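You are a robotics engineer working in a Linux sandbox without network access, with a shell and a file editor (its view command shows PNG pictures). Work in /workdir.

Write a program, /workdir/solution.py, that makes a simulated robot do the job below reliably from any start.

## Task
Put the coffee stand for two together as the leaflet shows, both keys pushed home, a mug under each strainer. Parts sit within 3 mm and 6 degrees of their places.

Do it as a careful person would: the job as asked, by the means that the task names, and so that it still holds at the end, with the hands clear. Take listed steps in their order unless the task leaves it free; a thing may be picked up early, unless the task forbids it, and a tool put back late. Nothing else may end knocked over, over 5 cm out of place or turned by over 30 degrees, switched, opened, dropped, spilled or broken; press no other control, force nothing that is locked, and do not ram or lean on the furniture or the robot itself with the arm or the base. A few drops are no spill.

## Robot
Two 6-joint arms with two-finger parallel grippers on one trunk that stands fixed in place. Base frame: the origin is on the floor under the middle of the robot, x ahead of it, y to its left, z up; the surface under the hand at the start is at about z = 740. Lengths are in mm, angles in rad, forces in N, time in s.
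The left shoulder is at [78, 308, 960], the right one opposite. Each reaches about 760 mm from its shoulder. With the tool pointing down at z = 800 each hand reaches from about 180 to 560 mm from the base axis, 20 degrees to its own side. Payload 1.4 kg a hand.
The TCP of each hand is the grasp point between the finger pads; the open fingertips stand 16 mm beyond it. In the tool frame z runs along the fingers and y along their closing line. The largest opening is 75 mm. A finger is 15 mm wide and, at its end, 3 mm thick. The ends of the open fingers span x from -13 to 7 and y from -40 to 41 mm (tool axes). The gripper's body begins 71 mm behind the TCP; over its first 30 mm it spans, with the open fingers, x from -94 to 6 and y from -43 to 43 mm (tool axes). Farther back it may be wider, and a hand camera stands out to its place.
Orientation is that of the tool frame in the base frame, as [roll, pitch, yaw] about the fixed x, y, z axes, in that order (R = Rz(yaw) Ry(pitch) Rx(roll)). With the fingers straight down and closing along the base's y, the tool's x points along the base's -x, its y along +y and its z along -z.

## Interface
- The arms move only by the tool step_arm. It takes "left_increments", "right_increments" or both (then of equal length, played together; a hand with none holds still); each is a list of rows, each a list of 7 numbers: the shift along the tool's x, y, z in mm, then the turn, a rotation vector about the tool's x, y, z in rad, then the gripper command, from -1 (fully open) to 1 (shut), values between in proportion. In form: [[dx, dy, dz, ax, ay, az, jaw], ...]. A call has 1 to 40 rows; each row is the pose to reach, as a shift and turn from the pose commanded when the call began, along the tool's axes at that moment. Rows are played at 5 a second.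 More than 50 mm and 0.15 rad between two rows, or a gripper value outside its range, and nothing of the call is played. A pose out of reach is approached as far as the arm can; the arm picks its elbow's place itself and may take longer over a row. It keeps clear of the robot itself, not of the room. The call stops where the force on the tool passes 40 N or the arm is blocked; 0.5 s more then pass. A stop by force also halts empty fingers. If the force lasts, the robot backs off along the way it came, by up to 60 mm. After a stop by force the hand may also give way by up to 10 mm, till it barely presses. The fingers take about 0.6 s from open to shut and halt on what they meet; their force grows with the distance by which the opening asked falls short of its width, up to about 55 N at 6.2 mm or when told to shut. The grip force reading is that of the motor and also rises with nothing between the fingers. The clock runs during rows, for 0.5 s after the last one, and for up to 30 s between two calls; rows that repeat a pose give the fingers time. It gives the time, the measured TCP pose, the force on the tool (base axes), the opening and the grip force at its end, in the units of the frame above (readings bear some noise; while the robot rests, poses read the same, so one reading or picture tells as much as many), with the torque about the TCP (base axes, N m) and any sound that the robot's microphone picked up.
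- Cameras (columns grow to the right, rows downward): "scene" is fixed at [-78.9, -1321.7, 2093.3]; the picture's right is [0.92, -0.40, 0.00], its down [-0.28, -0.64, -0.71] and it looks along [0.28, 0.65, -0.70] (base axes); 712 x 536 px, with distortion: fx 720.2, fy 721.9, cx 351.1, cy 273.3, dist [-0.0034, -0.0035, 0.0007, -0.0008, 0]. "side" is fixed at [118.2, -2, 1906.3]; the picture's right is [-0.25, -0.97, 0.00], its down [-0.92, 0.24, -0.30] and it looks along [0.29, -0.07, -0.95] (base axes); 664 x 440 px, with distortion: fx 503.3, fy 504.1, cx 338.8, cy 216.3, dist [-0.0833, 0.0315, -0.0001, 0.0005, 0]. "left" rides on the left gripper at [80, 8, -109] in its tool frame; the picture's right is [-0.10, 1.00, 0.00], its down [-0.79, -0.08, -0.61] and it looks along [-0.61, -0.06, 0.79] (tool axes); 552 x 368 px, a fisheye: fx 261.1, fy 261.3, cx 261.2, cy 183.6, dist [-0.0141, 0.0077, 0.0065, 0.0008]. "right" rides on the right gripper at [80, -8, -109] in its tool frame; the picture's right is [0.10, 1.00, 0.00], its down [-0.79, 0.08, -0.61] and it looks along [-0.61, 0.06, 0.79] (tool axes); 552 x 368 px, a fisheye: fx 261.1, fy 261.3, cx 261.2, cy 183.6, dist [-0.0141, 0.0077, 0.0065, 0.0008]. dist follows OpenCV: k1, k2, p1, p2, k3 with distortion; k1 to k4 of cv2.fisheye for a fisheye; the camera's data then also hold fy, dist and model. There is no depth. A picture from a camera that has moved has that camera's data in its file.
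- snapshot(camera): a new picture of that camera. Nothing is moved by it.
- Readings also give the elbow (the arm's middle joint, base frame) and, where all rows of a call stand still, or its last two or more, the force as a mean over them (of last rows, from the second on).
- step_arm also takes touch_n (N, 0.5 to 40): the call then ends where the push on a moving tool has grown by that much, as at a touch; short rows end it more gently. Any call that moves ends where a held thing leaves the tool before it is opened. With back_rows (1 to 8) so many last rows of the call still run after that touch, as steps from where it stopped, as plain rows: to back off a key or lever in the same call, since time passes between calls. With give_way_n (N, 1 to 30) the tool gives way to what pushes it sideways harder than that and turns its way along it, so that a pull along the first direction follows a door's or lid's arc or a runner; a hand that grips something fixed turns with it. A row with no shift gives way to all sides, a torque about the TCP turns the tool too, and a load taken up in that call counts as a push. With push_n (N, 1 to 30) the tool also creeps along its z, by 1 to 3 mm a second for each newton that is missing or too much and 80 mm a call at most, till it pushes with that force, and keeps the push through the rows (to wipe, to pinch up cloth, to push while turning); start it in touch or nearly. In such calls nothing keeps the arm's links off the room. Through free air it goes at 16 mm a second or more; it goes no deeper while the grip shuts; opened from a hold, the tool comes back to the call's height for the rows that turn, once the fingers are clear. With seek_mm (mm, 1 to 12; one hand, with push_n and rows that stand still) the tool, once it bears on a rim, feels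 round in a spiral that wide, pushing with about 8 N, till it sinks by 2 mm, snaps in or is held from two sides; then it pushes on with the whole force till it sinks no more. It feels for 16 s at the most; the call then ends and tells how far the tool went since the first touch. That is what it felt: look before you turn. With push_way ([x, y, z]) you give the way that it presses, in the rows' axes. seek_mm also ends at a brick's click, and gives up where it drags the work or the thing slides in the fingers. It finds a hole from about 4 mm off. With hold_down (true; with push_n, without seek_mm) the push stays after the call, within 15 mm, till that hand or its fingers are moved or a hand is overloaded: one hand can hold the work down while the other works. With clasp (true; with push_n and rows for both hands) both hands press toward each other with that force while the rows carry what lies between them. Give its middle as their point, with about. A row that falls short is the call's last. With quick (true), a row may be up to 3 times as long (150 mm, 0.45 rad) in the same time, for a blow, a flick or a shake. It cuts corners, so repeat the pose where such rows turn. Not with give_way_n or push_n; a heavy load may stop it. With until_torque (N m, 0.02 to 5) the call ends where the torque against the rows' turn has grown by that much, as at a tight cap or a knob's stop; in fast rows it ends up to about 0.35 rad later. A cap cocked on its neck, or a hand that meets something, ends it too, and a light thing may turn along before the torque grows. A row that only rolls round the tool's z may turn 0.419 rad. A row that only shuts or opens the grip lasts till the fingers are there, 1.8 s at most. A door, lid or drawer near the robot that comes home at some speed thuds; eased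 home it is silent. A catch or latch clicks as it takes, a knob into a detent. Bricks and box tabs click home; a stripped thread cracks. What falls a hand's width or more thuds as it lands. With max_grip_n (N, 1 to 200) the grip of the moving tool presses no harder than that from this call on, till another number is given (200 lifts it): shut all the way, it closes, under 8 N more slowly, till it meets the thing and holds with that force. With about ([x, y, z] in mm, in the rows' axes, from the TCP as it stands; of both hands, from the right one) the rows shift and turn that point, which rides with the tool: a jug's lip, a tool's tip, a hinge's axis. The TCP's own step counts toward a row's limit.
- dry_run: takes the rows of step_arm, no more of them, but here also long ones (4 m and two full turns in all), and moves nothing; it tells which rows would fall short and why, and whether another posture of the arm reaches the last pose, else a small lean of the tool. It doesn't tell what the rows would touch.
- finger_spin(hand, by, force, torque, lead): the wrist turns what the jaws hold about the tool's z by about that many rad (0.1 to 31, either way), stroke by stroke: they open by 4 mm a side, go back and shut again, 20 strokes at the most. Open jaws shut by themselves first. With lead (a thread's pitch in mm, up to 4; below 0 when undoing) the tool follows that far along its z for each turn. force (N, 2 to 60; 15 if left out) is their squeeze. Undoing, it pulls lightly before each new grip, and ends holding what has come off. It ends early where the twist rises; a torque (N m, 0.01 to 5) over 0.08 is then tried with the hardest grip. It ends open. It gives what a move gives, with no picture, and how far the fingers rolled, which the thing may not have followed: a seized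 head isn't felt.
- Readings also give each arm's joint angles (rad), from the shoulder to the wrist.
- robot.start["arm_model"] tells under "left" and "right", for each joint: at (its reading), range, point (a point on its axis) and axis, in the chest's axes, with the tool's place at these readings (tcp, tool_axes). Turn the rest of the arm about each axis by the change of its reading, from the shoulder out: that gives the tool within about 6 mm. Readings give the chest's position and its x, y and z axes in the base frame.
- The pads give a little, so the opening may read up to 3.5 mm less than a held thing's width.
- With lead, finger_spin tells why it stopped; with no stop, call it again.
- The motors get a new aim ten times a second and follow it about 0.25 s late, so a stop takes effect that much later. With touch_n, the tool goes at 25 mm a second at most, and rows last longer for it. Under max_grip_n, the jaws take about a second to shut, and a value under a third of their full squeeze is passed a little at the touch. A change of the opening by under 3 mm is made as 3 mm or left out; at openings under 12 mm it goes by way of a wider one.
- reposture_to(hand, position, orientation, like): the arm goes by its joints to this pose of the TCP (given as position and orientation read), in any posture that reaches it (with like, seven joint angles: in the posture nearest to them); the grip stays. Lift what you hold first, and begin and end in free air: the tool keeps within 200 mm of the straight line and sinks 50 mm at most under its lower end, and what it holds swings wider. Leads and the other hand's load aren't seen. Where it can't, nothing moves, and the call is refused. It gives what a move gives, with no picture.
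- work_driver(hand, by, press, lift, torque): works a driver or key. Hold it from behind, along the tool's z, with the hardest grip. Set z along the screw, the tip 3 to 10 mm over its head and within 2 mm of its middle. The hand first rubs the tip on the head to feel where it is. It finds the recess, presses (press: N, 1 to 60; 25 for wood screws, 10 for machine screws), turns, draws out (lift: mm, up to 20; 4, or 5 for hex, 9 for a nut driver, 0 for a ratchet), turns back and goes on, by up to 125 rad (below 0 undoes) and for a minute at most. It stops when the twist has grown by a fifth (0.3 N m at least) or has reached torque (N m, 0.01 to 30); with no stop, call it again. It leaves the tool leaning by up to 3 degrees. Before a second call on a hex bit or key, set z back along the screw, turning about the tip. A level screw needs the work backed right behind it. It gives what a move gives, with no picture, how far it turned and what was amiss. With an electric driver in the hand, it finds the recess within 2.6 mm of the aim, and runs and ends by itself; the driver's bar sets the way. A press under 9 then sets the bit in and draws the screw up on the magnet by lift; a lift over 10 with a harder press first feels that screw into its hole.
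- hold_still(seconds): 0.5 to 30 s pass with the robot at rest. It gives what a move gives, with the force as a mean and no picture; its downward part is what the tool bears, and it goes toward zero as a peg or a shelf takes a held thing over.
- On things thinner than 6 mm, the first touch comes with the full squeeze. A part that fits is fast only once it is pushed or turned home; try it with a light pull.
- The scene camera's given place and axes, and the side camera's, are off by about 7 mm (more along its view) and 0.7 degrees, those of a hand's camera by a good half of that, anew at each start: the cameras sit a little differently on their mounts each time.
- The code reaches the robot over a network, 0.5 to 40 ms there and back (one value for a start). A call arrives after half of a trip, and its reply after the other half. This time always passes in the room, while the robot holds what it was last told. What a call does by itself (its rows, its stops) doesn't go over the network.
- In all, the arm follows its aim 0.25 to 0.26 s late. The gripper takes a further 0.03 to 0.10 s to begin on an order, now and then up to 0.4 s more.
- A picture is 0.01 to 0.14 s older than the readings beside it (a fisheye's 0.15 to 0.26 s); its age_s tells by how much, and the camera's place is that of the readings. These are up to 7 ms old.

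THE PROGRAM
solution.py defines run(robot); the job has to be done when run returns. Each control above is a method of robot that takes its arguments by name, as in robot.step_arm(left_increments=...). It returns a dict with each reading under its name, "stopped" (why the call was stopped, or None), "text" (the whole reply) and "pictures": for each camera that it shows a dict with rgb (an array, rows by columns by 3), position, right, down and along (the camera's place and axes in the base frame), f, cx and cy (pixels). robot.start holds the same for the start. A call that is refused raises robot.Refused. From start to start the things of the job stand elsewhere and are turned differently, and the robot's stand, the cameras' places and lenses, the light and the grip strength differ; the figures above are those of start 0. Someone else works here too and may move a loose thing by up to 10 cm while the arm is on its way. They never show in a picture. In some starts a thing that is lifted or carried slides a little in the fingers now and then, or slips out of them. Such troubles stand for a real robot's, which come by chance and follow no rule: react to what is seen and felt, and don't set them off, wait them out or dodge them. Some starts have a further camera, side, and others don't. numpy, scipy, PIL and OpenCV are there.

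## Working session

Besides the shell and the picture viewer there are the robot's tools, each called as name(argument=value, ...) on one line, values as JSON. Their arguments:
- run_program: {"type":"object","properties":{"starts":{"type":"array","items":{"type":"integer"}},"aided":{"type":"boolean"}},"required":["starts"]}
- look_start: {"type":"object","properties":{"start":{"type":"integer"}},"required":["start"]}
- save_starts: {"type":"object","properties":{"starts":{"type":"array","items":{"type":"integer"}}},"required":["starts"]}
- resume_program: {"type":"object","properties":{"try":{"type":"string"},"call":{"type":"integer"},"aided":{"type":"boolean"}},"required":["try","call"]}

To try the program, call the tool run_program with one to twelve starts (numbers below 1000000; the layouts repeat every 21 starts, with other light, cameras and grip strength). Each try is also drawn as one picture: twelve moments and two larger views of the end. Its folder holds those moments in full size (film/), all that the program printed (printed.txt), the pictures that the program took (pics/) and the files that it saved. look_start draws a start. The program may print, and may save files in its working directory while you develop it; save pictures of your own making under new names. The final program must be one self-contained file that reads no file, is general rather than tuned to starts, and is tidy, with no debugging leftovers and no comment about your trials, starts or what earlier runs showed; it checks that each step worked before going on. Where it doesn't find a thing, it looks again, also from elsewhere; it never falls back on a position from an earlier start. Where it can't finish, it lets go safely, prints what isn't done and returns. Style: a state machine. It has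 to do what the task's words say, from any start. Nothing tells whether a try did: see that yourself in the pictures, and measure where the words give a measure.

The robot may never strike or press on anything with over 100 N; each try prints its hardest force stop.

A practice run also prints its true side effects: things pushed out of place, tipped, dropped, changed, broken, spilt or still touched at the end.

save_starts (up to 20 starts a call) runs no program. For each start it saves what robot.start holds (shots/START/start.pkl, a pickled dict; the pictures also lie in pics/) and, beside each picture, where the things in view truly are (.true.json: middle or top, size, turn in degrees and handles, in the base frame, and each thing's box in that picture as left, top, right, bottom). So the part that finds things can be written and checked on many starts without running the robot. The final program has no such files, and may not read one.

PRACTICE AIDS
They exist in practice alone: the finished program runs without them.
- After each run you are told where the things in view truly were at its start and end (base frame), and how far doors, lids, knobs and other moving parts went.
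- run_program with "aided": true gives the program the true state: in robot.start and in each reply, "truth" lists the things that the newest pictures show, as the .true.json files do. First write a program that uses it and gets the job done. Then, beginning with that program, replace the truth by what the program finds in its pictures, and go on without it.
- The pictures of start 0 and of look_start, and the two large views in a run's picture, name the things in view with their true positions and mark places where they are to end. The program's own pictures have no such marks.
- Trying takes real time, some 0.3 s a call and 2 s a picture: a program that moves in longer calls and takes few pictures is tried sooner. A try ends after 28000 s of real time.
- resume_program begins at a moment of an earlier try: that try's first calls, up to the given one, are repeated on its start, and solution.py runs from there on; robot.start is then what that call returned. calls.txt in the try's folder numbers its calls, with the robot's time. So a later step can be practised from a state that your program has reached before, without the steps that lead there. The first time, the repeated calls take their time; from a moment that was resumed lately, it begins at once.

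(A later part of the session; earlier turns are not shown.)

```bash
cd /workdir; cat src/c_belief.py src/d_view.py; cat dev/lg.sh dev/sm.py tmp/t1.py
```

```text
# ------------------------------------------------------------------------------------------ what is believed

class Belief:
    """A Kalman filter over small corrections to poses and to the arms' joint readings."""

    def __init__(self):
        self.mean, self.covariance = np.zeros(0), np.zeros((0, 0))

    def claim(self, sigmas):
        slots = np.arange(len(sigmas)) + len(self.mean)
        self.mean, self.covariance = np.pad(self.mean, (0, len(slots))), np.pad(self.covariance, (0, len(slots)))
        self.covariance[slots, slots] = np.square(sigmas)
        return slots

    def fade(self, slots, kept, covariance):
        """Keeps only a share of what is known about these slots; the rest is drawn anew."""
        self.mean[slots] *= kept
        self.covariance[slots] *= np.reshape(kept, (-1, 1))
        self.covariance[:, slots] *= kept
        self.covariance[np.ix_(slots, slots)] += (1 - np.square(kept)) * covariance

    def about(self, rows):
        return rows @ self.covariance @ rows.T

    def learn(self, rows, information, pull, floor):
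        """Takes in a measurement of rows @ (truth - mean), in information form, that is no surer than floor."""
        link = self.covariance @ rows.T
        gain = link @ np.linalg.inv(np.eye(len(rows)) + information @ (rows @ link + floor))
        self.mean += gain @ pull
        self.covariance -= gain @ information @ link.T
        self.covariance = (self.covariance + self.covariance.T) / 2


def pivoted(placed, pivot, sigmas):
    """The covariance of a pose's twist, from sigmas that go by its parent's axes and turn it about its pivot."""
    change = adjoint(inverse(placed) @ pose(carry(placed, [pivot])[0]))
    return change @ np.diag(np.square(sigmas)) @ change.T


class Frame:
    """An uncertain pose, relative to a parent or (with none) to the base frame."""

    def __init__(self, belief, local, sigmas, parent=None):
        self.belief, self.slots = belief, belief.claim(np.zeros(6))
        self.put(local, sigmas, parent)

    def put(self, local, sigmas, parent=None, pivot=(0, 0, 0)):
        self.anchor, self.parent = local, parent
        self.belief.fade(self.slots, 0.0, pivoted(local, pivot, sigmas))

    def shake(self, sigmas, pivot=(0, 0, 0)):
        """Allows for the frame's having moved a little."""
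        self.belief.covariance[np.ix_(self.slots, self.slots)] += pivoted(self.local, pivot, sigmas)

    def rename(self, step):
        """Moves the frame within its thing, keeping what is known of it."""
        change = np.eye(len(self.belief.mean))
        change[np.ix_(self.slots, self.slots)] = adjoint(inverse(step))
        self.anchor, self.belief.mean[self.slots] = self.local @ step, 0
        self.belief.covariance = change @ self.belief.covariance @ change.T

    @property
    def local(self):
        return self.anchor @ from_twist(self.belief.mean[self.slots])

    @property
    def pose(self):
        return self.parent.pose @ self.local if self.parent else self.local

    def jacobian(self):
        rows = self.parent.jacobian() if self.parent else np.zeros((6, len(self.belief.mean)))
        rows[:, self.slots] += adjoint(self.pose)
        return rows


class Linkage:
    """Where a tool truly is, given its readings: the arm's foot and joints are off, sag and have some play."""
    PLAY = np.radians([0.12, 0.12, 0.12, 0.2, 0.25, 0.25])

    def __init__(self, belief, hand, angles):
        self.belief, self.hand, self.angles = belief, hand, angles
        self.foot = Frame(belief, pose(WAIST[hand]), spread((9, 7, 5), 0.5))
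        self.offset = belief.claim(np.radians([0.7, 0.7, 0.7, 2.5, 2.5, 2.5]))
        self.sag = belief.claim(np.radians([0.01, 0.1, 0.15, 0.6, 0.6, 0.6]))
        self.play = belief.claim(self.PLAY)
        belief.mean[self.sag] = np.radians([0, 0.05, 0.05, 0.8, 1.1, 0.5])
        self.load = (0.0, np.zeros(3))

    def moved_to(self, angles):
        travel = np.abs(angles - self.angles)
        self.belief.fade(self.play, np.exp(-(travel + travel.mean()) / 0.5), np.diag(self.PLAY ** 2))
        self.angles = angles

    def torques(self, angles):
        tool, points, directions = forward(self.hand, angles)
        return gravity_torques(points, directions, tool, (self.load[0], carry(tool, [self.load[1]])[0]))

    def slack(self, angles):
        mean = self.belief.mean
        return mean[self.offset] + mean[self.play] + mean[self.sag] * self.torques(angles)

    @property
    def true_angles(self):
        return self.angles + self.slack(self.angles)

    @property
    def stance(self):
        return self.foot.pose @ pose(-WAIST[self.hand])

    @property
    def pose(self):
        return self.stance @ forward(self.hand, self.true_angles)[0]

    def reach(self, tools):
        """The true joint angles for these poses of the tool, and the room that their readings have to the limits."""
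        return backward(self.hand, inverse(self.stance) @ tools, self.belief.mean[self.offset])

    def reading_at(self, angles):
        """The pose that is read, and to be commanded, where the joints truly have these angles."""
        return forward(self.hand, angles - self.slack(angles))[0]

    def jacobian(self):
        _, points, directions = forward(self.hand, self.true_angles)
        screws = adjoint(self.stance) @ np.c_[np.cross(points, directions), directions].T
        rows = self.foot.jacobian()
        rows[:, self.offset] = rows[:, self.play] = screws
        rows[:, self.sag] = screws * self.torques(self.angles)
        return rows


# ------------------------------------------------------------------------------------------------- pictures

def camera_pose(picture):
    axes = np.array([picture["right"], picture["down"], picture["along"]], float).T
    return pose(picture["position"], Rotation.from_matrix(axes).as_matrix())


def opponent(rgb):
    """Brightness, red against green and green against blue."""
    return np.asarray(rgb, np.float32) @ np.float32([[1 / 3, 1, 0], [1 / 3, -1, 1], [1 / 3, 0, -1]])


CELL = 6
PLAN = np.stack(np.meshgrid(np.arange(-60, 1000, CELL), np.arange(-1000, 1000, CELL), indexing="ij"), -1)


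def cells(points):
    """The row and column of the plan at which each point lies."""
    return np.int32(((points[..., :2] - PLAN[0, 0]) / CELL + 0.5).clip(0, np.subtract(PLAN.shape[:2], 1)))


def fill(plan, points, value):
    cv2.fillConvexPoly(plan, cv2.convexHull(cells(points)[:, ::-1].copy()), value)


class View:
    """A picture, with its lens and the frame of its camera."""
    DIRECTIONS = 8

    def __init__(self, picture, frame):
        self.rgb, self.frame = np.ascontiguousarray(picture["rgb"], np.uint8), frame
        self.fisheye = "fisheye" in str(picture.get("model"))
        self.focus = np.array([picture["f"], picture.get("fy", picture["f"])])
        self.centre = np.array([picture["cx"], picture["cy"]])
        self.lens = np.r_[picture.get("dist", []), np.zeros(5)][:5]
        self.size = np.array(self.rgb.shape[1::-1])
        self.edge_maps = {}

    def pixels(self, points):
        """Where points, given in the camera's frame, show."""
        if self.fisheye:
            radius = np.maximum(np.hypot(points[..., X], points[..., Y]), 1e-6)
            angle = np.minimum(np.arctan2(radius, points[..., Z]), 1.5)
            bent = angle * np.polyval([*self.lens[3::-1], 1], angle ** 2)
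            return points[..., :2] * (bent / radius)[..., None] * self.focus + self.centre
        k1, k2, p1, p2, k3 = self.lens
        x, y = np.moveaxis((points[..., :2] / np.maximum(points[..., 2:], 1)).clip(-1.2, 1.2), -1, 0)
        square = x * x + y * y
        gain = np.polyval([k3, k2, k1, 1], square)
        bent = [x * gain + 2 * p1 * x * y + p2 * (square + 2 * x * x),
                y * gain + 2 * p2 * x * y + p1 * (square + 2 * y * y)]
        return np.stack(bent, -1) * self.focus + self.centre

    def shows(self, pixels):
        inside = ((pixels > 4) & (pixels < self.size - 5)).all(-1)
        return inside & (length((pixels - self.centre) / self.focus) < 1.05)

    def pick(self, maps, layer, pixels):
        columns, rows = np.moveaxis((pixels + 0.5).clip(0, self.size - 1).astype(np.int32), -1, 0)
        return maps[layer, rows, columns]

    @cached_property
    def smooth(self):
        return cv2.GaussianBlur(self.rgb.astype(np.float32), (0, 0), 0.6)

    def from_above(self, image, height):
        """An image of the picture's size, laid out over the plan of the table as it shows at this height."""
        pixels = self.pixels(carry(inverse(self.frame.pose), np.c_[PLAN.reshape(-1, 2), np.full(PLAN.size // 2, height)]))
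        pixels[~self.shows(pixels)] = -9
        return cv2.remap(image, pixels.astype(np.float32).reshape(PLAN.shape), None, cv2.INTER_LINEAR)

    @cached_property
    def likeness(self):
        """For each colour, how likely each pixel is to be of it. The table's own colour serves as the measure."""
        shades = opponent(np.log(self.smooth + 8))
        samples, table = self.from_above(shades, TABLE).reshape(-1, 3), np.float32([4.6, 0.16, 0.31])
        for width in (0.14, 0.08, 0.05):
            near = length((samples - table) * [0.12, 1, 1]) < width
            table = np.median(samples[near], 0) if near.sum() > 100 else table
        layers = []
        for glare, shade, scatter in COLOURS.values():
            scale = np.float32([0.35, scatter, scatter])
            offsets, line = (shades - table - np.float32(glare)) / scale, np.subtract(shade, glare, dtype="f") / scale
            offsets -= (offsets @ line / (line @ line)).clip(0, 1)[..., None] * line
            layers.append((1 + (offsets ** 2).sum(-1) / 4) ** -4)
        return dict(zip(COLOURS, layers / (np.sum(layers, 0) + 0.02)))

    def edge_map(self, reach):
        """For each direction, how clearly an edge that faces this way passes within reach of each pixel."""
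        if reach not in self.edge_maps:
            kernel = np.ones((reach, reach))
            self.edge_maps[reach] = np.array([cv2.GaussianBlur(cv2.dilate(layer, kernel), (0, 0), reach / 2)
                                              for layer in self.edge_strengths])
        return self.edge_maps[reach]

    @cached_property
    def clutter(self):
        """How much of an edge one may find round each pixel by chance."""
        return np.maximum(cv2.blur(self.edge_map(3).mean(0), (21, 21)) + 0.2, 0.4)

    @cached_property
    def edge_strengths(self):
        shades = opponent(np.log(cv2.GaussianBlur(self.smooth, (0, 0), 0.8) + 25)) * np.float32([1, 1.6, 1.1])
        dx, dy = cv2.Sobel(shades, -1, 1, 0) / 8, cv2.Sobel(shades, -1, 0, 1) / 8
        xx, xy, yy = (dx * dx).sum(2), (dx * dy).sum(2), (dy * dy).sum(2)
        layers = []
        for angle in np.arange(self.DIRECTIONS) * np.pi / self.DIRECTIONS:
            cos, sin = float(np.cos(angle)), float(np.sin(angle))
            across = np.maximum(xx * cos ** 2 + 2 * xy * cos * sin + yy * sin ** 2, 0)
            power = np.maximum(np.sqrt(across) - 1.5 * np.sqrt(np.maximum(xx + yy - across, 0)), 0) ** 2
            layers.append(power / (power + 0.035 ** 2))
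        return layers

    def direction(self, normals):
        angle = np.arctan2(normals[..., Y], normals[..., X])
        return np.round(angle * self.DIRECTIONS / np.pi).astype(np.int32) % self.DIRECTIONS

    def nearest_edges(self, pixels, normals, sigma):
        """How far along each normal the likeliest edge lies, and how much it counts."""
        steps = np.arange(-2 * sigma - 2, 2 * sigma + 2.01, 0.5)
        sideways = np.multiply.outer([-1, 0, 1], normals[:, ::-1] * [1, -1])
        spots = (pixels + sideways)[:, :, None] + steps[:, None] * normals[:, None]
        profile = np.mean([cv2.remap(self.smooth, line.astype(np.float32), None, cv2.INTER_LINEAR,
                                     borderMode=cv2.BORDER_REPLICATE) for line in spots], 0)
        change = profile[:, 2:] - profile[:, :-2]
        slope = length(opponent(change) * [1, 1.2, 1])
        contrast = length(opponent(change / (profile[:, 1:-1] + 25)) * [1, 1.6, 1.1])[:, 1:-1]
        before, here, after = slope[:, :-2], slope[:, 1:-1], slope[:, 2:]
        offsets = steps[2:-2] + (0.25 * (before - after) / np.minimum(before - 2 * here + after, -1e-6)).clip(-0.3, 0.3)
        weights = (here > before) * (here >= after) * contrast ** 2 / (contrast ** 2 + 0.06 ** 2)
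        weights *= np.exp(-0.5 * (offsets / sigma) ** 2)
        best = np.arange(len(pixels)), weights.argmax(1)
        return offsets[best], weights[best]

    def project(self, edges, relative):
        """The pixels of edge points at these poses in the camera's frame, with the edges' outward normals."""
        pixels = self.pixels(carry(relative, edges.points))
        along = self.pixels(carry(relative, edges.points + edges.steps)) - pixels
        outward = self.pixels(carry(relative, edges.points + 0.3 * (edges.first + edges.second))) - pixels
        normals = unit(along[..., ::-1] * [1, -1])
        return pixels, normals * np.where((normals * outward).sum(-1) < 0, -1, 1)[..., None], length(along)


def facing(edges, relative):
    """Which edge points are on the silhouette, and which on creases that face the camera."""
    sight = unit(inverse(relative)[..., None, :3, 3] - edges.points)
    first, second = (sight * edges.first).sum(-1), (sight * edges.second).sum(-1)
    return (first > 0) != (second > 0), (np.minimum(first, second) > 0.12) & ((edges.first * edges.second).sum(1) < 0.5)


class Blockers:
    """What may stand between a camera and a thing: shapes at their poses, and balls."""

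    def __init__(self, shapes, balls):
        self.shapes, self.balls = shapes, balls

    def hide(self, eye, points):
        hidden = self.near_lines(eye, points, self.balls).any(1)
        for shape, placed in self.shapes:
            bound = np.c_[carry(placed, [shape.middle]), shape.radius + 1]
            near = np.flatnonzero(self.near_lines(eye, points, bound)[:, 0] & ~hidden)
            if len(near):
                into = inverse(placed)
                hidden[near] = shape.hides(carry(into, [eye])[0], carry(into, points[near]), 0.5)
        return hidden

    @staticmethod
    def near_lines(eye, points, balls):
        lines, centres = points - eye, balls[:, :3] - eye
        squares, products = (lines ** 2).sum(1)[:, None], lines @ centres.T
        share = (products / squares).clip(0, 1)
        return (centres ** 2).sum(1) - 2 * share * products + share ** 2 * squares < balls[:, 3] ** 2


def visible_edges(view, shape, relative, blockers, spacing):
    """The edge points of a shape that show in the view, some pixels apart."""
    edges = shape.edges[np.logical_or(*facing(shape.edges, relative))]
    pixels, _, steps = view.project(edges, relative)
    run = np.cumsum(steps) / spacing
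    edges = edges[view.shows(pixels) & (np.floor(run) > np.floor(run - steps / spacing))]
    edges = edges[~shape.hides(inverse(relative)[:3, 3], edges.points, -0.3)]
    camera = view.frame.pose
    return edges[~blockers.hide(camera[:3, 3], carry(camera @ relative, edges.points))]


def pixel_rates(view, points, relative):
    """How the points' pixels change with a twist of their frame."""
    placed = carry(relative, points)
    rates = np.stack([view.pixels(placed + 0.1 * axis) - view.pixels(placed) for axis in relative[:3, :3].T], 2) * 10
    return np.concatenate([rates, np.cross(points[:, None], rates)], 2)


def search(view, edges, relative, covariance):
    """The twist within the covariance that lays the edges best on the picture's, found from coarse to fine."""
    if len(edges) < 8:
        return np.zeros(6)
    values, vectors = np.linalg.eigh(covariance)
    scale = vectors * np.sqrt(values.clip(0))
    edges = edges[::len(edges) // 110 + 1]
    stray = np.sqrt(np.mean((pixel_rates(view, edges.points, relative) @ scale) ** 2) * 12)
    seeds = np.zeros((1, 6))
    if stray < 1.2:
        return seeds[0]
    directions = view.direction(view.project(edges, relative)[1])
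    weights = np.where(facing(edges, relative)[0], 1, 0.5)
    rounds = [(9, 1.2, int(min(8000, 20 * stray ** 2)))] * bool(stray > 5)
    for reach, width, count in rounds + [(5, min(1.2, 5 / stray), 900), (3, min(0.6, 2 / stray), 600)]:
        draws = seeds[np.arange(count) % len(seeds)] + RANDOM.normal(size=(count, 6)) * width
        pixels = view.pixels(carry(relative @ from_twist(draws @ scale.T), edges.points))
        found = np.where(view.shows(pixels), view.pick(view.edge_map(reach), directions, pixels), 0.2)
        scores = found @ weights / weights.sum() - 0.003 * (draws ** 2).sum(1)
        seeds = draws[np.argsort(-scores)[:30]]
    return scale @ seeds[0]


@dataclass
class Fit:
    """The likeliest twist of a thing, what the edges alone say of it, and how well and at how many points they fit."""
    twist: np.ndarray
    information: np.ndarray
    pull: np.ndarray
    quality: float
    points: int


def fit_edges(view, shape, relative, covariance, blockers, twist):
    """Draws a shape's edges onto the picture's, by Gauss-Newton steps from a twist. Its outline may swell a bit."""
    prior = np.linalg.inv(covariance + np.diag(spread(0.05, 0.02) ** 2))
    blur = 0.3 * view.focus[0] / max(60, length(carry(relative, [shape.middle])[0]))
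    for step, sigma in enumerate(np.hypot((2.5, 1.8, 1.3, 1.0, 1.0), blur)):
        placed = relative @ from_twist(twist)
        if step in (0, 3):
            edges = visible_edges(view, shape, placed, blockers, 3)
            silhouette = facing(edges, placed)[0]
        if len(edges) < 8:
            return Fit(twist, np.zeros((6, 6)), np.zeros(6), 0, len(edges))
        pixels, normals, _ = view.project(edges, placed)
        offsets, found = view.nearest_edges(pixels, normals, sigma)
        weights = found * np.where(silhouette, 1, 0.5) / sigma ** 2
        rows = np.c_[np.einsum("ni,nij->nj", normals, pixel_rates(view, edges.points, placed)), silhouette]
        normal, pull = rows.T @ (rows * weights[:, None]), rows.T @ (weights * offsets)
        swell = normal[:6, 6] / (normal[6, 6] + 1 / (0.3 ** 2 + 2 * blur ** 2))
        information, pull = normal[:6, :6] - np.outer(swell, normal[6, :6]), pull[:6] - swell * pull[6]
        pull = pull + information @ twist
        twist = np.linalg.solve(information + prior, pull)
    return Fit(twist, information, pull, np.average(found, weights=np.where(silhouette, 1, 0.3)), len(edges))


def showing(view, shape, poses, likeness, reach):
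    """How well a shape shows at each of some poses, by its colour and its outline; the paler ones get no score."""
    relative = inverse(view.frame.pose) @ poses
    colour = view.pick(likeness[None], 0, view.pixels(carry(relative, shape.body))).mean(1)
    best, scores = np.argsort(-colour)[:min(3000, (colour > 0.15).sum())], np.zeros(len(poses))
    if len(best):
        edges = shape.edges[np.logical_or(*facing(shape.edges, relative[best[::len(best) // 30 + 1]])).any(0)]
        edges = edges[::len(edges) // 220 + 1]
        pixels, normals, steps = view.project(edges, relative[best])
        weights = facing(edges, relative[best])[0] * (steps + 1e-3)
        found = view.pick(view.edge_map(reach), view.direction(normals), pixels)
        scores[best] = colour[best] + 1.5 * (found * weights).sum(1) / (weights.sum(1) + 1e-9)
    return scores


def distinct(shape, poses, scores, count, degrees):
    """The best of some poses that lie apart or differ by so many degrees."""
    left, chosen = poses[np.argsort(-scores)[:(scores > 0).sum()]], []
    while len(left) and len(chosen) < count:
        chosen.append(left[0])
        distance, angle = apart(left[0] @ pose(shape.middle), left @ pose(shape.middle))
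        left = left[(distance > 8 + shape.radius / 6) | (angle > degrees)]
    return np.reshape(chosen, (-1, 4, 4))


def resting(shape, rests, view, likeness, area):
    """Poses of a shape that rests in one of these ways, within an area of the plan, where its colour shows."""
    stride = 1 + (shape.radius > 100) + (shape.radius > 200)
    too_wide, poses = np.ones([int(np.median(np.ptp(shape.solids[0], axis=0)) / CELL) + 5] * 2), []
    for rest in rests:
        middle = carry(rest, shape.body).mean(0)
        weight = cv2.morphologyEx(view.from_above(likeness, TABLE + middle[Z]), cv2.MORPH_TOPHAT, too_wide)
        weight = (cv2.GaussianBlur(weight, (0, 0), shape.radius / 3 / CELL) * area)[::stride, ::stride].ravel()
        count = min(1500 // len(rests), (weight > 0.06).sum())
        spots = PLAN[::stride, ::stride].reshape(-1, 2)[np.argsort(-weight)[:count]]
        turned = turn(Z, np.arange(0, 360, 6 if stride > 1 else 15)) @ shift(*-middle[:2]) @ rest
        poses.append(flat(shift(*spots.T, TABLE)[:, None] @ turned))
    return np.concatenate(poses)


def leaning(shape, seeds, view, likeness):
    """Poses near some seeds, at any tilt and clear of the table, that show best; they climb side by side."""
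    middle, each = pose(shape.middle), 3000 // len(seeds)
    for width, reach in ((1, 9), (0.6, 7), (0.35, 5), (0.2, 3)):
        centred, draws = np.repeat(seeds @ middle, each, 0), RANDOM.normal(size=(len(seeds) * each, 7)) * width
        draws[::each] = 0
        steps = 6 * draws[:, :3] + 10 * draws[:, 6:] * unit((centred - view.frame.pose)[:, :3, 3])
        turns = Rotation.from_rotvec(draws[:, 3:6] * min(0.45, 20 / shape.radius)).as_matrix()
        poses = pose(steps) @ centred @ pose(axes=turns) @ inverse(middle)
        heights = carry(poses, shape.corners)[..., Z].min(1) - TABLE
        poses = shift(z=-heights.clip(None, 0)) @ poses
        scores = (showing(view, shape, poses, likeness, reach) - 0.004 * heights.clip(0)).reshape(-1, each)
        seeds = poses[np.arange(len(seeds)) * each + scores.argmax(1)]
    return distinct(shape, seeds, scores.max(1), 8, 40)
#!/bin/bash
# lg.sh run_start from to [all]
d=$(ls -d /workdir/runs/$(printf %03d ${1%_*})_start${1#*_}); awk -v a=$2 -v b=$3 -v all=$4 '{ if (match($0,/#[0-9]+/)) n=substr($0,RSTART+1,RLENGTH-1)+0; if (n>=a && n<=b && (all || $0 !~ /^  #/)) print }' $d/log.txt | sed -E 's/ +/ /g; s/\[ /[/g; s/ \]/]/g' | cut -c1-${W:-200}
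# sm.py run [starts] : one line of states per start
import sys,glob,re
run=int(sys.argv[1]);AB=dict(survey='',locate='L',choose='',fetch='f',carry='',set_down='D',hand_over='H',bring='b',line_up='',insert='i',release='r',drive='V',check='',recover='',inspect='INSPECT',give_up='GIVEUP',put_aside='A')
for d in sorted(glob.glob(f'/workdir/runs/{run:03d}_*'),key=lambda d:int(d.split('start')[1])):
    s=d.split('start')[1]
    if sys.argv[2:] and s not in sys.argv[2:]: continue
    out=s+':';new=True
    for l in open(d+'/log.txt'):
        m=re.match(r'STATE #(\d+) t=\S+ real=\S+ (\w+) ?(\w*)',l)
        if m:
            if m[2]=='fetch' and new: out+=f' {m[3][:3]}{m[1]}';new=False
            out+=AB.get(m[2],m[2])
            if m[2] in('check','recover'): new=True
        elif l.startswith('TROUBLE'): out+='<'+''.join(w[:4].capitalize() for w in l.split()[1:] if w not in('the','its','in','to','a','into','with'))+'>'
        elif 'heard' in l: out+='*'+l.split('heard:')[1].split()[0].strip(',')+'*'
        elif l.startswith('END'): out+=' '+l.strip()
        elif re.match(r'\w+Error',l): out+=' '+l.strip()[:60]
    print(out)
exec(open('/workdir/dev/lib.py').read())
def exact(w,limb,tool):
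    out={}
    for side,f in zip(SIDES,FINGERS):
        pts=carry(tool@shift(y=side*limb.gap/2),f.frame_work[:,:3])
        for t in w.present():
            if t.status=='fitted':
                d=t.shape.distance(carry(inverse(t.pose),pts));k=d.argmin()
                if d[k]<6: out[t.name]=min(out.get(t.name,(99,)),(round(d[k],1),tuple(f.frame_work[k,:3].round().tolist())))
    b=place_balls(tool,hand_balls(limb.hand,limb.gap));c=Scene([t for t in w.present() if t.status=='fitted']).clearance(b)
    return out,c.min().round(1)
for r in sys.argv[1:]:
  for f in sorted(glob.glob(rundir(r)+'/ck/*_insert.pkl')):
    m,s=load_state(f)
    if m.part.name not in os.environ.get('P','key'): continue
    limb=m.world.holder(m.part);g=inverse(m.part.frame.local)
    print(r,f[-15:-11],m.goes,'w%.0f'%limb.grasp.widths,'tcp',g[:3,3].round(1),'z',g[:3,2].round(2),'x',g[:3,0].round(2),*exact(m.world,limb,m.goal()))
```

```bash
cd /workdir; export OMP_NUM_THREADS=1; python3 dev/sm.py 22; python3 tmp/t1.py 22_38 22_32 22_2 22_40 22_41 22_43 22_45 22_27; cat dev/lib.py
```

```text
1:L dis38fbir dis95fbir mug152fbir mug220fbir pos292fDf<LeftArmWasStop>L pos349f<LeftArmWasStop>L pos361fbir pos435fD<PostHasLeftFing>L pos465fbir boa540fHbir key649fDfbirV key780fDfbirVINSPECTreopenreopenreopen cre969fbir str1030fDfbiir str1194fD<StraHasLeftFing>LGIVEUP END real=2060
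2:L dis37fbir dis93fbir mug146f<MugIsn'WherItWas>L mug158fbir mug226fbir boa297fDfbiir pos448fDfbir boa573fbir key653fbirV key746fDfbirVINSPECTreopenreopenreopen cre921fbir str991fDfbiir str1147fDfbirINSPECTreopenreopen END real=1810
9:L dis41fbir dis101fbir mug156fbir mug232fb<MugHasLeftFing>L<NoWayBrinMugPlac>L<NoWayBrinMugPlac>L<NoWayBrinMugPlac>GIVEUP END real=679
15:LLGIVEUP END real=536
27:L dis40fbir dis94fb<DishHasLeftFing>L dis120fbir mug175fbir mug249fbir pos329fbiiir pos464fDfb<PostHasLeftFing>L pos546fDfbir boa665fbir key735fbirV key824fDfbirVINSPECTreopenreopenreopen cre979fbir str1046fDfbiir str1207fDfbiirINSPECTreopenreopen END real=1908
32:L dis46fbir dis100fbir mug158fbir mug224fbir key289fDfDfbiir pos478fHbiir boa610fbir key689fbirV key777fDfbir*thud*<KeyIsn'Seat>LGIVEUP END real=1682
38:L dis42fbir dis100fbiiiiii<DishDoesGoSeat>H<LeftHandIsn'LineUpWork>D dis311fbir mug369fbir mug436fbir pos504fbir pos580f<PostIsn'WherItWas>L pos594fHbir boa699fbir key772fbirV key864fDfbiir*thud*<KeyIsn'Seat>L key1115fHDfbiir*thud*<KeyIsn'Seat>L key1350fH<NoWayOnKey>D<KeyMeetSomeOnWayDown><NoWayOnKey><NoWayOnKey><NoWayOnKey>GIVEUP END real=2201
40:L dis35fDfbir dis145fDfb<DishHasLeftFing>L dis225fbir mug280fbir mug355fbir pos418fDfb<PostHasLeftFing>L pos503fbir pos579fDfbir boa700fbir key777fbirV key867fDfbirVINSPECTreopenreopenreopen cre1049fbir str1116fDfbir str1256fDfbiiirINSPECTreopenreopen END real=2014
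41:L dis43fbir dis104fbir mug162fb<MugHasLeftFing>L mug192fbir mug257fbir pos327fDfbir pos439fDfbir boa572fbir key650f<KeyIsn'WherItWas>L key664fbirV key762fDfbirVINSPECTreopenreopenreopen cre944fHbir str1042fDfbir str1172fDfbirINSPECTreopenreopen END real=1845
43:L dis34fbir dis87fbir mug146fbir<MugSitsBadl>L mug244fbir mug314fbir pos389fDfb<PostHasLeftFing>L pos478fbir pos550f<PostIsn'WherItWas>L pos562fbir boa640fH<BoarHasLeftFing>L boa672fHbir key780fDfbirV key925fDfbirVINSPECTreopenreopenreopen cre1102fbir str1175fDfbir str1320fDfbirINSPECTreopenreopen END real=2013
44:L dis35fbir dis91fbir mug158fbir mug227fbir boa298fDfbir pos415fDfbir boa536fbir key608fb<KeyHasLeftFing>LGIVEUP END real=1265
45:L dis34fbir dis94fbir mug164fb<MugHasLeftFing>L mug191fbiiir mug313fbiir boa419fDfD*thud*<PostHasLeftFing>L pos497fbir pos576fHbir boa682fbir key757fbirV key851fDfHHHHbirVINSPECTreopenreopenreopen cre1146fH*thud*<CresHasLeftFing>L cre1178fHbir str1272fDfbir str1408fDfbiirINSPECTreopenreopenVreopen END real=2191
22_38 0804 1 w18 tcp [-8.1  0.2 17.6] z [-0.63 -0.   -0.77] x [ 0.77  0.01 -0.63] {'board': (np.float64(2.7), (6.0, -1.0, 16.0)), 'post': (np.float64(5.1), (7.0, 1.0, -19.0))} 2.2
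22_38 0943 1 w18 tcp [-13.4  -0.1  22.1] z [-0.36  0.   -0.93] x [-0.93  0.    0.36] {'post': (np.float64(-2.2), (-26.0, -1.0, -9.0))} -1.0
22_38 0965 2 w18 tcp [-13.3  -0.   21.6] z [-0.35  0.   -0.94] x [-0.94  0.    0.35] {'post': (np.float64(-2.5), (-26.0, -1.0, -9.0))} -1.2
22_38 1223 1 w18 tcp [-12.6  -0.1  21.3] z [-0.37  0.   -0.93] x [-0.93  0.    0.37] {'post': (np.float64(-3.5), (-26.0, -1.0, -9.0))} -1.8
22_38 1245 2 w18 tcp [-12.5  -0.1  21.1] z [-0.38  0.   -0.93] x [-0.93  0.    0.38] {'board': (np.float64(5.8), (-5.0, -3.0, 16.0)), 'post': (np.float64(-3.7), (-26.0, -1.0, -9.0))} -1.8
22_32 0723 1 w18 tcp [-19.8  -0.2  21.3] z [ 0.07  0.01 -1.  ] x [-1.   -0.   -0.07] {} 6.2
22_32 0867 1 w18 tcp [-15.6  -0.2  15.2] z [-0.33 -0.   -0.94] x [ 0.94  0.   -0.33] {'board': (np.float64(-0.7), (6.0, 3.0, 16.0))} -1.2
22_2 0687 1 w24 tcp [-18.3  -3.   20.4] z [ 0.25  0.23 -0.94] x [-0.71 -0.62 -0.34] {'board': (np.float64(4.7), (6.0, -3.0, 16.0))} 4.4
22_2 0831 1 w18 tcp [-20.   -0.   21.1] z [ 0.52 -0.   -0.86] x [ 0.86 -0.01  0.52] {} 5.5
22_40 0808 1 w24 tcp [-18.8  -3.7  18. ] z [ 0.33  0.31 -0.89] x [-0.66 -0.59 -0.45] {'board': (np.float64(2.6), (6.0, -3.0, 16.0))} 2.2
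22_40 0953 1 w18 tcp [-18.9  -0.   20.9] z [ 0.45 -0.   -0.89] x [ 0.89 -0.    0.45] {'board': (np.float64(5.4), (-5.0, -1.0, 16.0))} 4.8
22_41 0700 1 w18 tcp [-19.   -0.1  19.6] z [ 0.53 -0.   -0.85] x [ 0.85 -0.01  0.53] {'board': (np.float64(4.2), (-5.0, 3.0, 16.0))} 3.6
22_41 0849 1 w24 tcp [-20.8   5.1  19.9] z [ 0.32 -0.29 -0.9 ] x [-0.68  0.59 -0.43] {'board': (np.float64(4.1), (6.0, 3.0, 16.0))} 3.8
22_43 0865 1 w18 tcp [-18.4   0.2  18.4] z [ 0.37 -0.   -0.93] x [ 0.93 -0.    0.37] {'board': (np.float64(3.2), (-5.0, 3.0, 16.0))} 2.7
22_43 1010 1 w18 tcp [-23.4  -0.1  19. ] z [ 0.65 -0.   -0.76] x [-0.76  0.   -0.65] {'board': (np.float64(4.3), (6.0, -3.0, 16.0))} 3.8
22_45 0791 1 w18 tcp [-19.8   0.1  19.6] z [ 0.45  0.01 -0.89] x [ 0.89 -0.    0.45] {'board': (np.float64(4.0), (-5.0, 3.0, 16.0))} 3.4
22_45 1046 1 w24 tcp [-23.    6.4  14.2] z [ 0.69 -0.62 -0.37] x [-0.27  0.26 -0.93] {'board': (np.float64(4.6), (6.0, 1.0, 16.0))} 3.7
22_27 0768 1 w24 tcp [-12.9  -2.   22.3] z [-0.13  0.12 -0.98] x [ 0.73 -0.65 -0.18] {} 6.4
22_27 0903 1 w18 tcp [-8.8 -0.1 19.3] z [-0.51 -0.   -0.86] x [ 0.86  0.01 -0.51] {'board': (np.float64(3.5), (6.0, 3.0, 16.0))} 3.1
import glob,json,pickle,time,sys,os
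for _f in sorted(glob.glob('/workdir/src/[a-y]_*.py'))+['/workdir/dev/tail.py','/workdir/dev/common.py']: exec(compile(open(_f).read(),_f,'exec'))
```

```bash
cd /workdir; W=230 dev/lg.sh 22_38 900 1000
```

```text
!! None | left joints allow a turn about the tool's z of: [0.524, -1.396]
LOOK #908 left 1.7s bas:0.58/220 boa:0.81/147 mug:0.76/125 mug:0.71/94 pos:0.70/78 key:0.69/52 pos:0.90/49 dis:0.73/46 dis:0.74/44 lea:0.18/17 | 
 key loose in base [-51.2 -184.8 0.2 -0. 0. -3.2] sd [1.29 0.72 0.53 0.49 0.48 1.7]
 TRUTH [-51. -185. 10.] yaw -4.0 tilt 0 est-truth [-0.2 0.3 0.2] base [445.0, -250.0] -90.0
PLAN key 0.2s right w18 tcp[-14. 0. 21.9] z[-0.34 0. -0.94] > seat [445.6 -390.8 961.8] cost 3.7
STATE #908 t=1069 real=1287 fetch key
!! None | right joints allow a turn about the tool's z of: [2.094, -2.269]
LOOK #914 right 1.6s bas:0.58/279 mug:0.85/191 mug:0.77/161 dis:0.70/79 key:0.81/58 pos:0.52/52 dis:0.83/49 pos:0.71/32 lea:0.00/0 | 
 key loose in base [-50.8 -185.7 0.1 -0. -0.1 -4.7] sd [0.48 0.34 0.41 0.48 0.46 0.9]
 TRUTH [-51. -185. 10.] yaw -4.0 tilt 0 est-truth [0.1 -0.7 0.1] base [445.0, -250.0] -90.0
!! None | right joints allow a turn about the tool's z of: [0.175, -4.014]
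STATE #926 t=1092 real=1303 carry key
LOOK #928 right 2.1s bas:0.49/286 mug:0.75/140 mug:0.77/131 dis:0.67/80 key:0.75/75 dis:0.82/56 pos:0.77/18 | 
 key held in base [-51. -187.1 24. -0.4 -1.5 -4.8] sd [0.86 0.42 2.34 0.93 1.25 0.77] off grasp [-0.6 -0. -0.3 -0.1 1.3 0.]
 TRUTH [-51. -187. 34.] yaw -5.0 tilt 0 est-truth [-0.2 -0. -0.] base [445.0, -250.0] -90.0
PLAN key 1.1s right w18 tcp[-13.3 -0. 22.] z[-0.36 0. -0.93] > seat [445.7 -390.7 961.8] cost 3.2
STATE #928 t=1092 real=1306 bring key
LOOK #934 right 2.1s lea:0.91/118 bas:0.82/70 key:0.76/74 boa:0.56/9 | 
 key held in base [169.6 -0.4 229.2 0.6 -0.1 180.] sd [0.94 0.49 2.71 0.98 1.26 0.74] off grasp [-0.5 -0.2 -0.8 -0.3 1.7 -0.1]
 TRUTH [170. -1. 239.] yaw -180.0 tilt 1 est-truth [-0.3 0.6 0.2] base [445.0, -250.0] -90.0
!! None | left joints allow a turn about the tool's z of: [3.665, -0.349]
LOOK #939 left 2.0s boa:0.78/376 bas:0.63/315 pos:0.74/167 mug:0.81/136 mug:0.79/108 lea:0.71/100 dis:0.74/55 dis:0.76/56 pos:0.60/50 key:0.82/36 | 
 key held in base [169.4 -0.4 229.2 0.5 -0. -179.9] sd [0.48 0.47 0.46 0.97 0.99 0.73] off grasp [-0.6 -0.1 -0.4 -0.3 1. 0.1]
 TRUTH [170. -1. 239.] yaw -180.0 tilt 1 est-truth [-0.6 0.6 0.2] base [445.0, -250.0] -90.0
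STATE #939 t=1117 real=1332 line_up key
LOOK #942 right 1.6s lea:0.91/117 bas:0.82/89 key:0.72/66 boa:0.72/14 | 
 key held in base [162.6 -1.2 225.8 -0.4 -0.3 -179.9] sd [0.57 0.41 1.23 0.93 1.13 0.64] off grasp [-0.5 -0.1 -0.6 -0.2 1.4 0.]
 TRUTH [163. -1. 236.] yaw -180.0 tilt 1 est-truth [-0.4 -0.2 -0.2] base [445.0, -250.0] -90.0
LOOK #943 left 1.5s boa:0.77/370 bas:0.62/314 pos:0.75/167 mug:0.80/137 mug:0.80/109 lea:0.71/96 dis:0.78/57 dis:0.75/55 pos:0.57/50 key:0.76/31 | 
 key held in base [162.7 -1.2 225.9 0.4 -0.4 -179.9] sd [0.45 0.4 0.41 0.92 0.93 0.64] off grasp [-0.5 -0.1 -0.3 -0.2 0.9 0.1]
 TRUTH [163. -1. 236.] yaw -180.0 tilt 1 est-truth [-0.4 -0.2 -0.1] base [445.0, -250.0] -90.0
STATE #943 t=1119 real=1337 insert key
STATE #957 t=1130 real=1354 line_up key
LOOK #964 right 2.1s lea:0.90/118 bas:0.80/102 key:0.69/64 boa:0.00/7 | 
 key held in base [160.7 0.3 225.3 -1.3 0.3 -179.8] sd [0.67 0.5 1.29 0.89 1.15 0.62] off grasp [-0.5 -0.1 -0.5 -0.2 1.1 0.1]
 TRUTH [161. 0. 235.] yaw -180.0 tilt 1 est-truth [-0.2 0.2 0.3] base [445.0, -250.0] -90.0
LOOK #965 left 1.6s boa:0.79/368 bas:0.63/311 pos:0.76/166 mug:0.80/138 mug:0.77/111 lea:0.68/95 dis:0.82/57 dis:0.78/57 pos:0.64/50 key:0.77/27 | 
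 key held in base [161. -0.1 225.7 -0.5 0.3 -179.8] sd [0.52 0.45 0.43 0.88 0.96 0.6] off grasp [-0.8 -0. 0.1 -0.2 0.6 0.2]
 TRUTH [161. 0. 235.] yaw -180.0 tilt 1 est-truth [0.1 -0.1 0.7] base [445.0, -250.0] -90.0
STATE #965 t=1135 real=1363 insert key
LOOK #988 right 2.1s lea:0.91/117 bas:0.80/75 boa:0.28/59 key:0.70/54 | 
 key held in base [142.4 0. 225.9 -4.1 0.2 179.6] sd [0.67 0.44 1.31 0.85 1.33 0.59] off grasp [-0.6 -0.1 -0. -0.3 0.3 0.2]
 TRUTH [142. 0. 235.] yaw 179.0 tilt 3 est-truth [-0. 0. 0.9] base [445.0, -250.0] -90.0
LOOK #989 left 1.8s boa:0.63/369 bas:0.64/317 pos:0.45/156 mug:0.79/138 mug:0.81/110 lea:0.70/85 dis:0.75/60 dis:0.78/53 pos:0.62/50 key:0.69/21 | 
 key held in base [142.5 -0.1 226. -4.4 0.2 179.6] sd [0.49 0.42 0.54 0.85 1.09 0.58] off grasp [-0.7 -0.1 0.2 -0.3 0.1 0.2]
 TRUTH [142. 0. 235.] yaw 179.0 tilt 3 est-truth [0.1 -0.1 0.9] base [445.0, -250.0] -90.0
STATE #989 t=1153 real=1389 release key
!! None | right joints allow a turn about the tool's z of: [3.665, -0.349] heard: thud
!! None | right joints allow a turn about the tool's z of: [3.665, -0.349]
STATE #997 t=1164 real=1400 check key
LOOK #999 right 1.6s boa:0.77/200 lea:0.92/114 mug:0.83/71 bas:0.76/65 key:0.21/69 pos:0.81/59 dis:0.83/50 mug:0.72/45 | 
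 key fitted in base [142.5 -0.1 226. -4.4 0.2 179.6] sd [4.01 1.54 1.51 2. 2. 2.]
 TRUTH [203. 19. 10.] yaw 22.0 tilt 180 est-truth [-60.9 -19.1 225.9] base [445.0, -250.0] -90.0
```

```bash
cd /workdir; W=200 dev/lg.sh 22_32 830 910 | grep -v '^!! None | [a-z]* joints allow[^h]*$' | grep -v "joints allow a turn about the tool's z of: [^h]*$"
```

```text
LOOK #833 right 1.5s key:0.69/83 | 
 key loose in base [-162.4 -326.1 -0.1 -0. -0. 19.] sd [0.7 0.69 0.59 0.48 0.47 0.84]
 TRUTH [-162.6 -323.9 10.] yaw 19.0 tilt 0 est-truth [0.2 -2.2 -0.1] base [421.0, -279.0] -135.0
STATE #845 t=1003 real=1243 carry key
LOOK #847 right 1.9s key:0.67/99 | 
 key held in base [-160.1 -325.9 22.9 0.4 -1.8 19.2] sd [2.48 1.01 1.74 0.94 1.55 0.82] off grasp [-0.5 0.1 1.2 -0.1 -1.6 0.1]
 TRUTH [-160.5 -324.6 32.] yaw 19.0 tilt 0 est-truth [0.1 -1.4 0.9] base [421.0, -279.0] -135.0
PLAN key 0.0s right w18 tcp[-11.4 -0.1 19.5] z[-0.45 -0. -0.89] > seat [514.6 -178.8 962.3] cost 1.6
STATE #847 t=1004 real=1245 bring key
LOOK #852 right 1.9s boa:0.88/131 key:0.73/70 pos:0.85/78 cre:0.78/45 | key~7
 key held in base [-174.4 -1.3 228.9 -0.1 13.9 -0.] sd [2.64 0.44 2.1 1.01 1.76 0.82] off grasp [0.9 -0. 1.8 -0.2 12.4 -0.1]
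 TRUTH [-168.3 -1.4 239.] yaw 0.0 tilt 2 est-truth [-3.7 0.1 -0.4] base [421.0, -279.0] -135.0
LOOK #857 left 1.8s pos:0.78/144 boa:0.76/89 bas:0.63/75 lea:0.59/62 key:0.53/27 dis:0.75/18 | key~5
 key held in base [-170.7 -1.1 231.7 -0.2 11.8 0.1] sd [0.69 0.46 0.46 1. 1.3 0.82] off grasp [-0. 0.1 5.3 -0.2 10.2 -0.]
 TRUTH [-169. -0.7 239.] yaw 0.0 tilt 2 est-truth [0.4 -0.3 2.5] base [421.0, -279.0] -135.0
STATE #857 t=1018 real=1262 line_up key
LOOK #866 right 2.4s boa:0.50/139 key:0.66/90 pos:0.33/84 cre:0.24/48 | key~6
 key held in base [-181.1 7.8 221.6 3.5 4.5 0.2] sd [1.26 0.54 1.21 0.94 1.42 0.74] off grasp [-1.3 0.1 4.7 -0.3 7.3 -0.]
 TRUTH [-176.1 7.8 232.] yaw 0.0 tilt 5 est-truth [-4.2 -0.6 -0.5] base [421.0, -279.0] -135.0
LOOK #867 left 1.6s pos:0.36/143 boa:0.51/89 bas:0.66/77 lea:0.65/65 key:0.66/39 dis:0.77/19 | 
 key held in base [-178.1 7.9 223.4 3.5 2.6 0.] sd [0.57 0.51 0.42 0.93 1.16 0.74] off grasp [-2.4 0.2 7. -0.2 5.5 -0.1]
 TRUTH [-176.1 7.8 232.] yaw 0.0 tilt 5 est-truth [-1.6 -0.5 1.3] base [421.0, -279.0] -135.0
STATE #867 t=1026 real=1278 insert key
LOOK #891 right 2.2s boa:0.39/347 pos:0.27/93 key:0.45/46 bas:0.31/37 cre:0.46/23 | 
 key held in base [-134.8 -2.3 224.5 -0.3 -0.5 0.] sd [1.39 0.79 1.12 0.93 1.42 0.7] off grasp [-4.3 0.1 5.8 -0.3 4.5 -0.3]
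 TRUTH [-140.7 -2.1 233.] yaw 1.0 tilt 6 est-truth [5.8 -0.1 1.5] base [421.0, -279.0] -135.0
LOOK #892 left 1.8s pos:0.21/132 bas:0.70/75 boa:0.45/70 lea:0.65/46 key:0.33/27 dis:0.78/19 | 
 key held in base [-134.8 -2.3 224.6 -0.3 -0.5 0.] sd [1.38 0.79 1.11 0.93 1.42 0.7] off grasp [-4.3 0.1 5.9 -0.3 4.5 -0.3]
 TRUTH [-140.7 -2.1 233.] yaw 1.0 tilt 6 est-truth [5.8 -0.1 1.6] base [421.0, -279.0] -135.0
STATE #892 t=1044 real=1310 release key
!! None | right joints allow a turn about the tool's z of: [2.618, -1.396] heard: thud
STATE #900 t=1055 real=1326 check key
LOOK #902 right 1.7s boa:0.83/135 key:0.24/67 pos:0.68/52 cre:0.82/43 | 
 key fitted in base [-134.8 -2.3 224.6 -0.3 -0.5 0.] sd [4.02 1.54 1.5 2. 2. 2.]
 TRUTH [126.6 -0.7 232.] yaw -180.0 tilt 0 est-truth [-261.5 -1.5 2.6] base [421.0, -279.0] -135.0
LOOK #908 right 1.8s boa:0.75/600 mug:0.80/123 key:0.16/62 pos:0.74/78 lea:0.66/57 mug:0.77/44 bas:0.65/33 pos:0.82/19 key:0.67/15 dis:0.69/11 | 
 key fitted in base [-134.8 -2.3 224.6 -0.3 -0.5 0.] sd [4.14 1.84 1.53 2.02 2.02 2.83]
 TRUTH [126.6 -0.7 232.] yaw -180.0 tilt 0 est-truth [-261.5 -1.5 2.6] base [421.0, -279.0] -135.0
```

```bash
cd /workdir; cat dev/zoom.py; W=170 dev/lg.sh 22_32 852 892 all | grep '^ *#' ; python3 - <<'E'
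import cv2,numpy as np
d='runs/022_start32/ov/'
ims=[cv2.imread(d+f'{n:04d}.jpg') for n in (847,852,857,866,867,892)]
ims=[cv2.resize(i,(736,490)) for i in ims]
cv2.imwrite('tmp/v.png',np.vstack([np.hstack(ims[:2]),np.hstack(ims[2:4]),np.hstack(ims[4:])]))
E
```

```text
# zoom.py cols size run:n[,n][:part] ... -> tmp/a.png ; refits with the current code
exec(open('/workdir/dev/lib.py').read())
cols,S=int(sys.argv[1]),int(sys.argv[2]);ims=[]
for a in sys.argv[3:]:
    r,ns,*nm=a.split(':')
    for n in ns.split(','):
        m,v,cam=at_look(r,int(n));w=m.world
        fits=w.observe(v,[t for t in w.present() if t.shape.clear])
        p=max([t for t in fits if t.name==nm[0]],key=lambda t:fits[t].points) if nm else m.part
        C=inverse(v.frame.pose);e=visible_edges(v,p.shape,C@p.pose,w.blockers(v.frame)(p),3);u,nr,_=v.project(e,C@p.pose)
        off,fd=v.nearest_edges(u,nr,1.0)
        c=(u.max(0)+u.min(0))/2;h=np.ptp(u,axis=0).max()/2+12;k=S/(2*h)
        M=np.array([[k,0,S/2-k*c[0]],[0,k,S/2-k*c[1]]])
        im=cv2.warpAffine(np.ascontiguousarray((255*(v.rgb/np.percentile(v.rgb,98)).clip(0,1)**.6).astype('uint8')[...,::-1]),M,(S,S),flags=cv2.INTER_CUBIC)
        if not os.environ.get('RAW'):
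          for x,f in zip(u,fd): cv2.circle(im,tuple(np.round((M@np.r_[x,1])*16).astype(int)),16,(0,255,0) if f>.45 else (255,0,255),-1,cv2.LINE_AA,4)
        cv2.putText(im,f'{r}:{n} q{fits[p].quality:.2f}' if p in fits else 'nofit',(4,16),0,.55,(0,255,255),1);ims.append(im)
sheet(ims,cols)
 #853 1013.3 l n11 d[-16.9 -377.5 35.] p[537.8 316.3 997.5] F[-0.8 -0.4 0.8] g36.1 0.1 
 #854 1016.0 l n10 d[323.7 -206.4 20.6] p[496.3 -67.9 996.6] F[-3.6 1.4 -1.] g36.1 0.0 
 #855 1017.3 l n3 d[0. 0. 0.] p[496.4 -68. 997.1] F[-1.2 1. 0.4] g75.0 0.1 {'max_grip_n': 200} 
 #856 1018.0 l n1 d[0. 0. 0.] p[496.4 -68. 997.1] F[-0.7 -0.7 0.7] g75.0 0.0 
 #858 1019.4 r n2 d[6.7 0.4 3.8] p[551.4 -153.9 999.8] F[6.6 0.7 4.9] g16.9 60.4 
 #859 1020.3 r n2 d[9.3 -0.1 17.] p[550.5 -153.9 988.8] F[1.8 1.1 5.2] g16.9 60.2 
 #860 1021.4 r n2 d[3.1 -0.4 8.] p[561.8 -150.1 991.8] F[-9. -2.4 2.5] g16.9 59.4 
 #861 1022.3 r n2 d[3.3 -0.9 8.] p[564.2 -149.4 987.4] F[-3.1 -0.6 5.9] g16.9 59.7 
 #862 1023.2 r n2 d[2.2 -1. 4.9] p[569.1 -149.8 985.8] F[-6.3 -1.6 7.8] g16.9 60.3 
 #863 1024.1 r n2 d[7.8 4.4 0.7] p[557.5 -154.5 980.2] F[2.9 1.8 7.6] g16.9 59.4 
 #864 1025.0 r n2 d[-7.1 -3.3 2.7] p[566.9 -150.1 986.] F[-5.7 -0.4 7.] g16.9 60.2 
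 #865 1025.7 r n1 d[0. 0. 0.] p[567.1 -150. 986.2] F[-5.3 -2. 6.1] g16.9 59.9 
 #868 1027.2 r n1 d[-0.6 4. 4.8] p[560.2 -152. 982.2] F[-2.4 -0.4 10.1] g16.9 60.2 
 #869 1028.0 r n1 d[6. 2.2 -3.8] p[559.7 -153.5 983.9] F[1.6 -0.3 9.6] g16.9 59.6 
 #870 1028.8 r n1 d[5.9 3.2 -2.] p[555.3 -155.7 983.4] F[4.6 1.5 9.4] g16.9 59.7 
 #871 1029.5 r n1 d[2.6 0.9 -2.5] p[552.1 -157.9 982.6] F[-5.7 -1.6 5.4] g16.9 60.0 
 #872 1030.2 r n1 d[2.8 1.3 -2.2] p[552.8 -158.6 986.4] F[-4.7 -1.4 5.9] g16.9 60.2 
 #873 1031.0 r n1 d[3.4 2. -0.2] p[549.4 -158.7 982.7] F[5.6 1. 9.6] g16.9 60.0 
 #874 1031.8 r n1 d[-1.9 -0.2 -0.1] p[550.2 -157.4 982.9] F[0.3 -1.2 5.9] g16.9 59.6 
 #875 1032.6 r n1 d[3.1 0.9 -1.6] p[549.9 -159.4 983.] F[4.6 2. 8.] g16.9 60.1 
 #876 1033.3 r n1 d[1.7 1.4 -1.] p[548.3 -158.4 982.3] F[3.8 0.3 8.5] g16.9 60.2 
 #877 1034.0 r n1 d[1.7 0.6 -1.3] p[547.7 -159. 982.1] F[2.7 1.3 7.6] g16.9 59.9 
 #878 1034.8 r n1 d[1.6 0.6 -1.3] p[546.9 -158.7 982.7] F[8.1 2.8 8.2] g16.9 60.7 
 #879 1035.6 r n1 d[1.8 0.2 -1.1] p[546.5 -159.4 982.1] F[2.8 1.1 6.2] g16.9 60.0 
 #880 1036.3 r n1 d[1.7 0.3 -1.4] p[546. -160.3 982.1] F[2.8 1.7 6.2] g16.9 60.4 
 #881 1037.0 r n1 d[1.7 0.5 -1.3] p[544.6 -160.7 981.8] F[-1.9 0.4 3.9] g16.9 60.0 
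 #882 1037.7 r n1 d[1.7 0.1 -1.5] p[541.9 -161.4 981.9] F[-5.1 -0.9 3.6] g16.9 60.4 
 #883 1038.4 r n1 d[3.1 -0.6 -2.] p[541.1 -162.1 982.1] F[-3.1 0.2 4.6] g16.9 59.9 
 #884 1039.1 r n1 d[3.2 -0.5 -1.9] p[538.4 -163.9 982.8] F[9. 3.8 7.5] g16.9 60.1 
 #885 1039.8 r n1 d[3.3 -0.1 -1.3] p[535.7 -164.9 982.7] F[5.9 3.5 7.4] g16.9 60.2 
 #886 1040.5 r n1 d[3.3 -0.3 -1.4] p[533.8 -166.8 982.4] F[3.8 3.1 8.2] g16.9 60.4 
 #887 1041.2 r n1 d[3.3 -0.1 -1.4] p[531.5 -168.7 983.2] F[4.9 3.1 6.2] g16.9 60.5 
 #888 1042.0 r n1 d[3.4 -0.1 -1.3] p[528.1 -170.9 982.6] F[-6.1 0.6 0.5] g16.9 59.8 
 #889 1042.9 r n2 d[0. 0. 0.] p[527.6 -171.3 982.8] F[0.2 0.7 4.7] g16.9 60.1 
 #890 1043.7 r n1 d[0. 0. 0.] p[527.6 -171.4 982.8] F[-0.3 1.5 4.2] g16.9 60.4 
```

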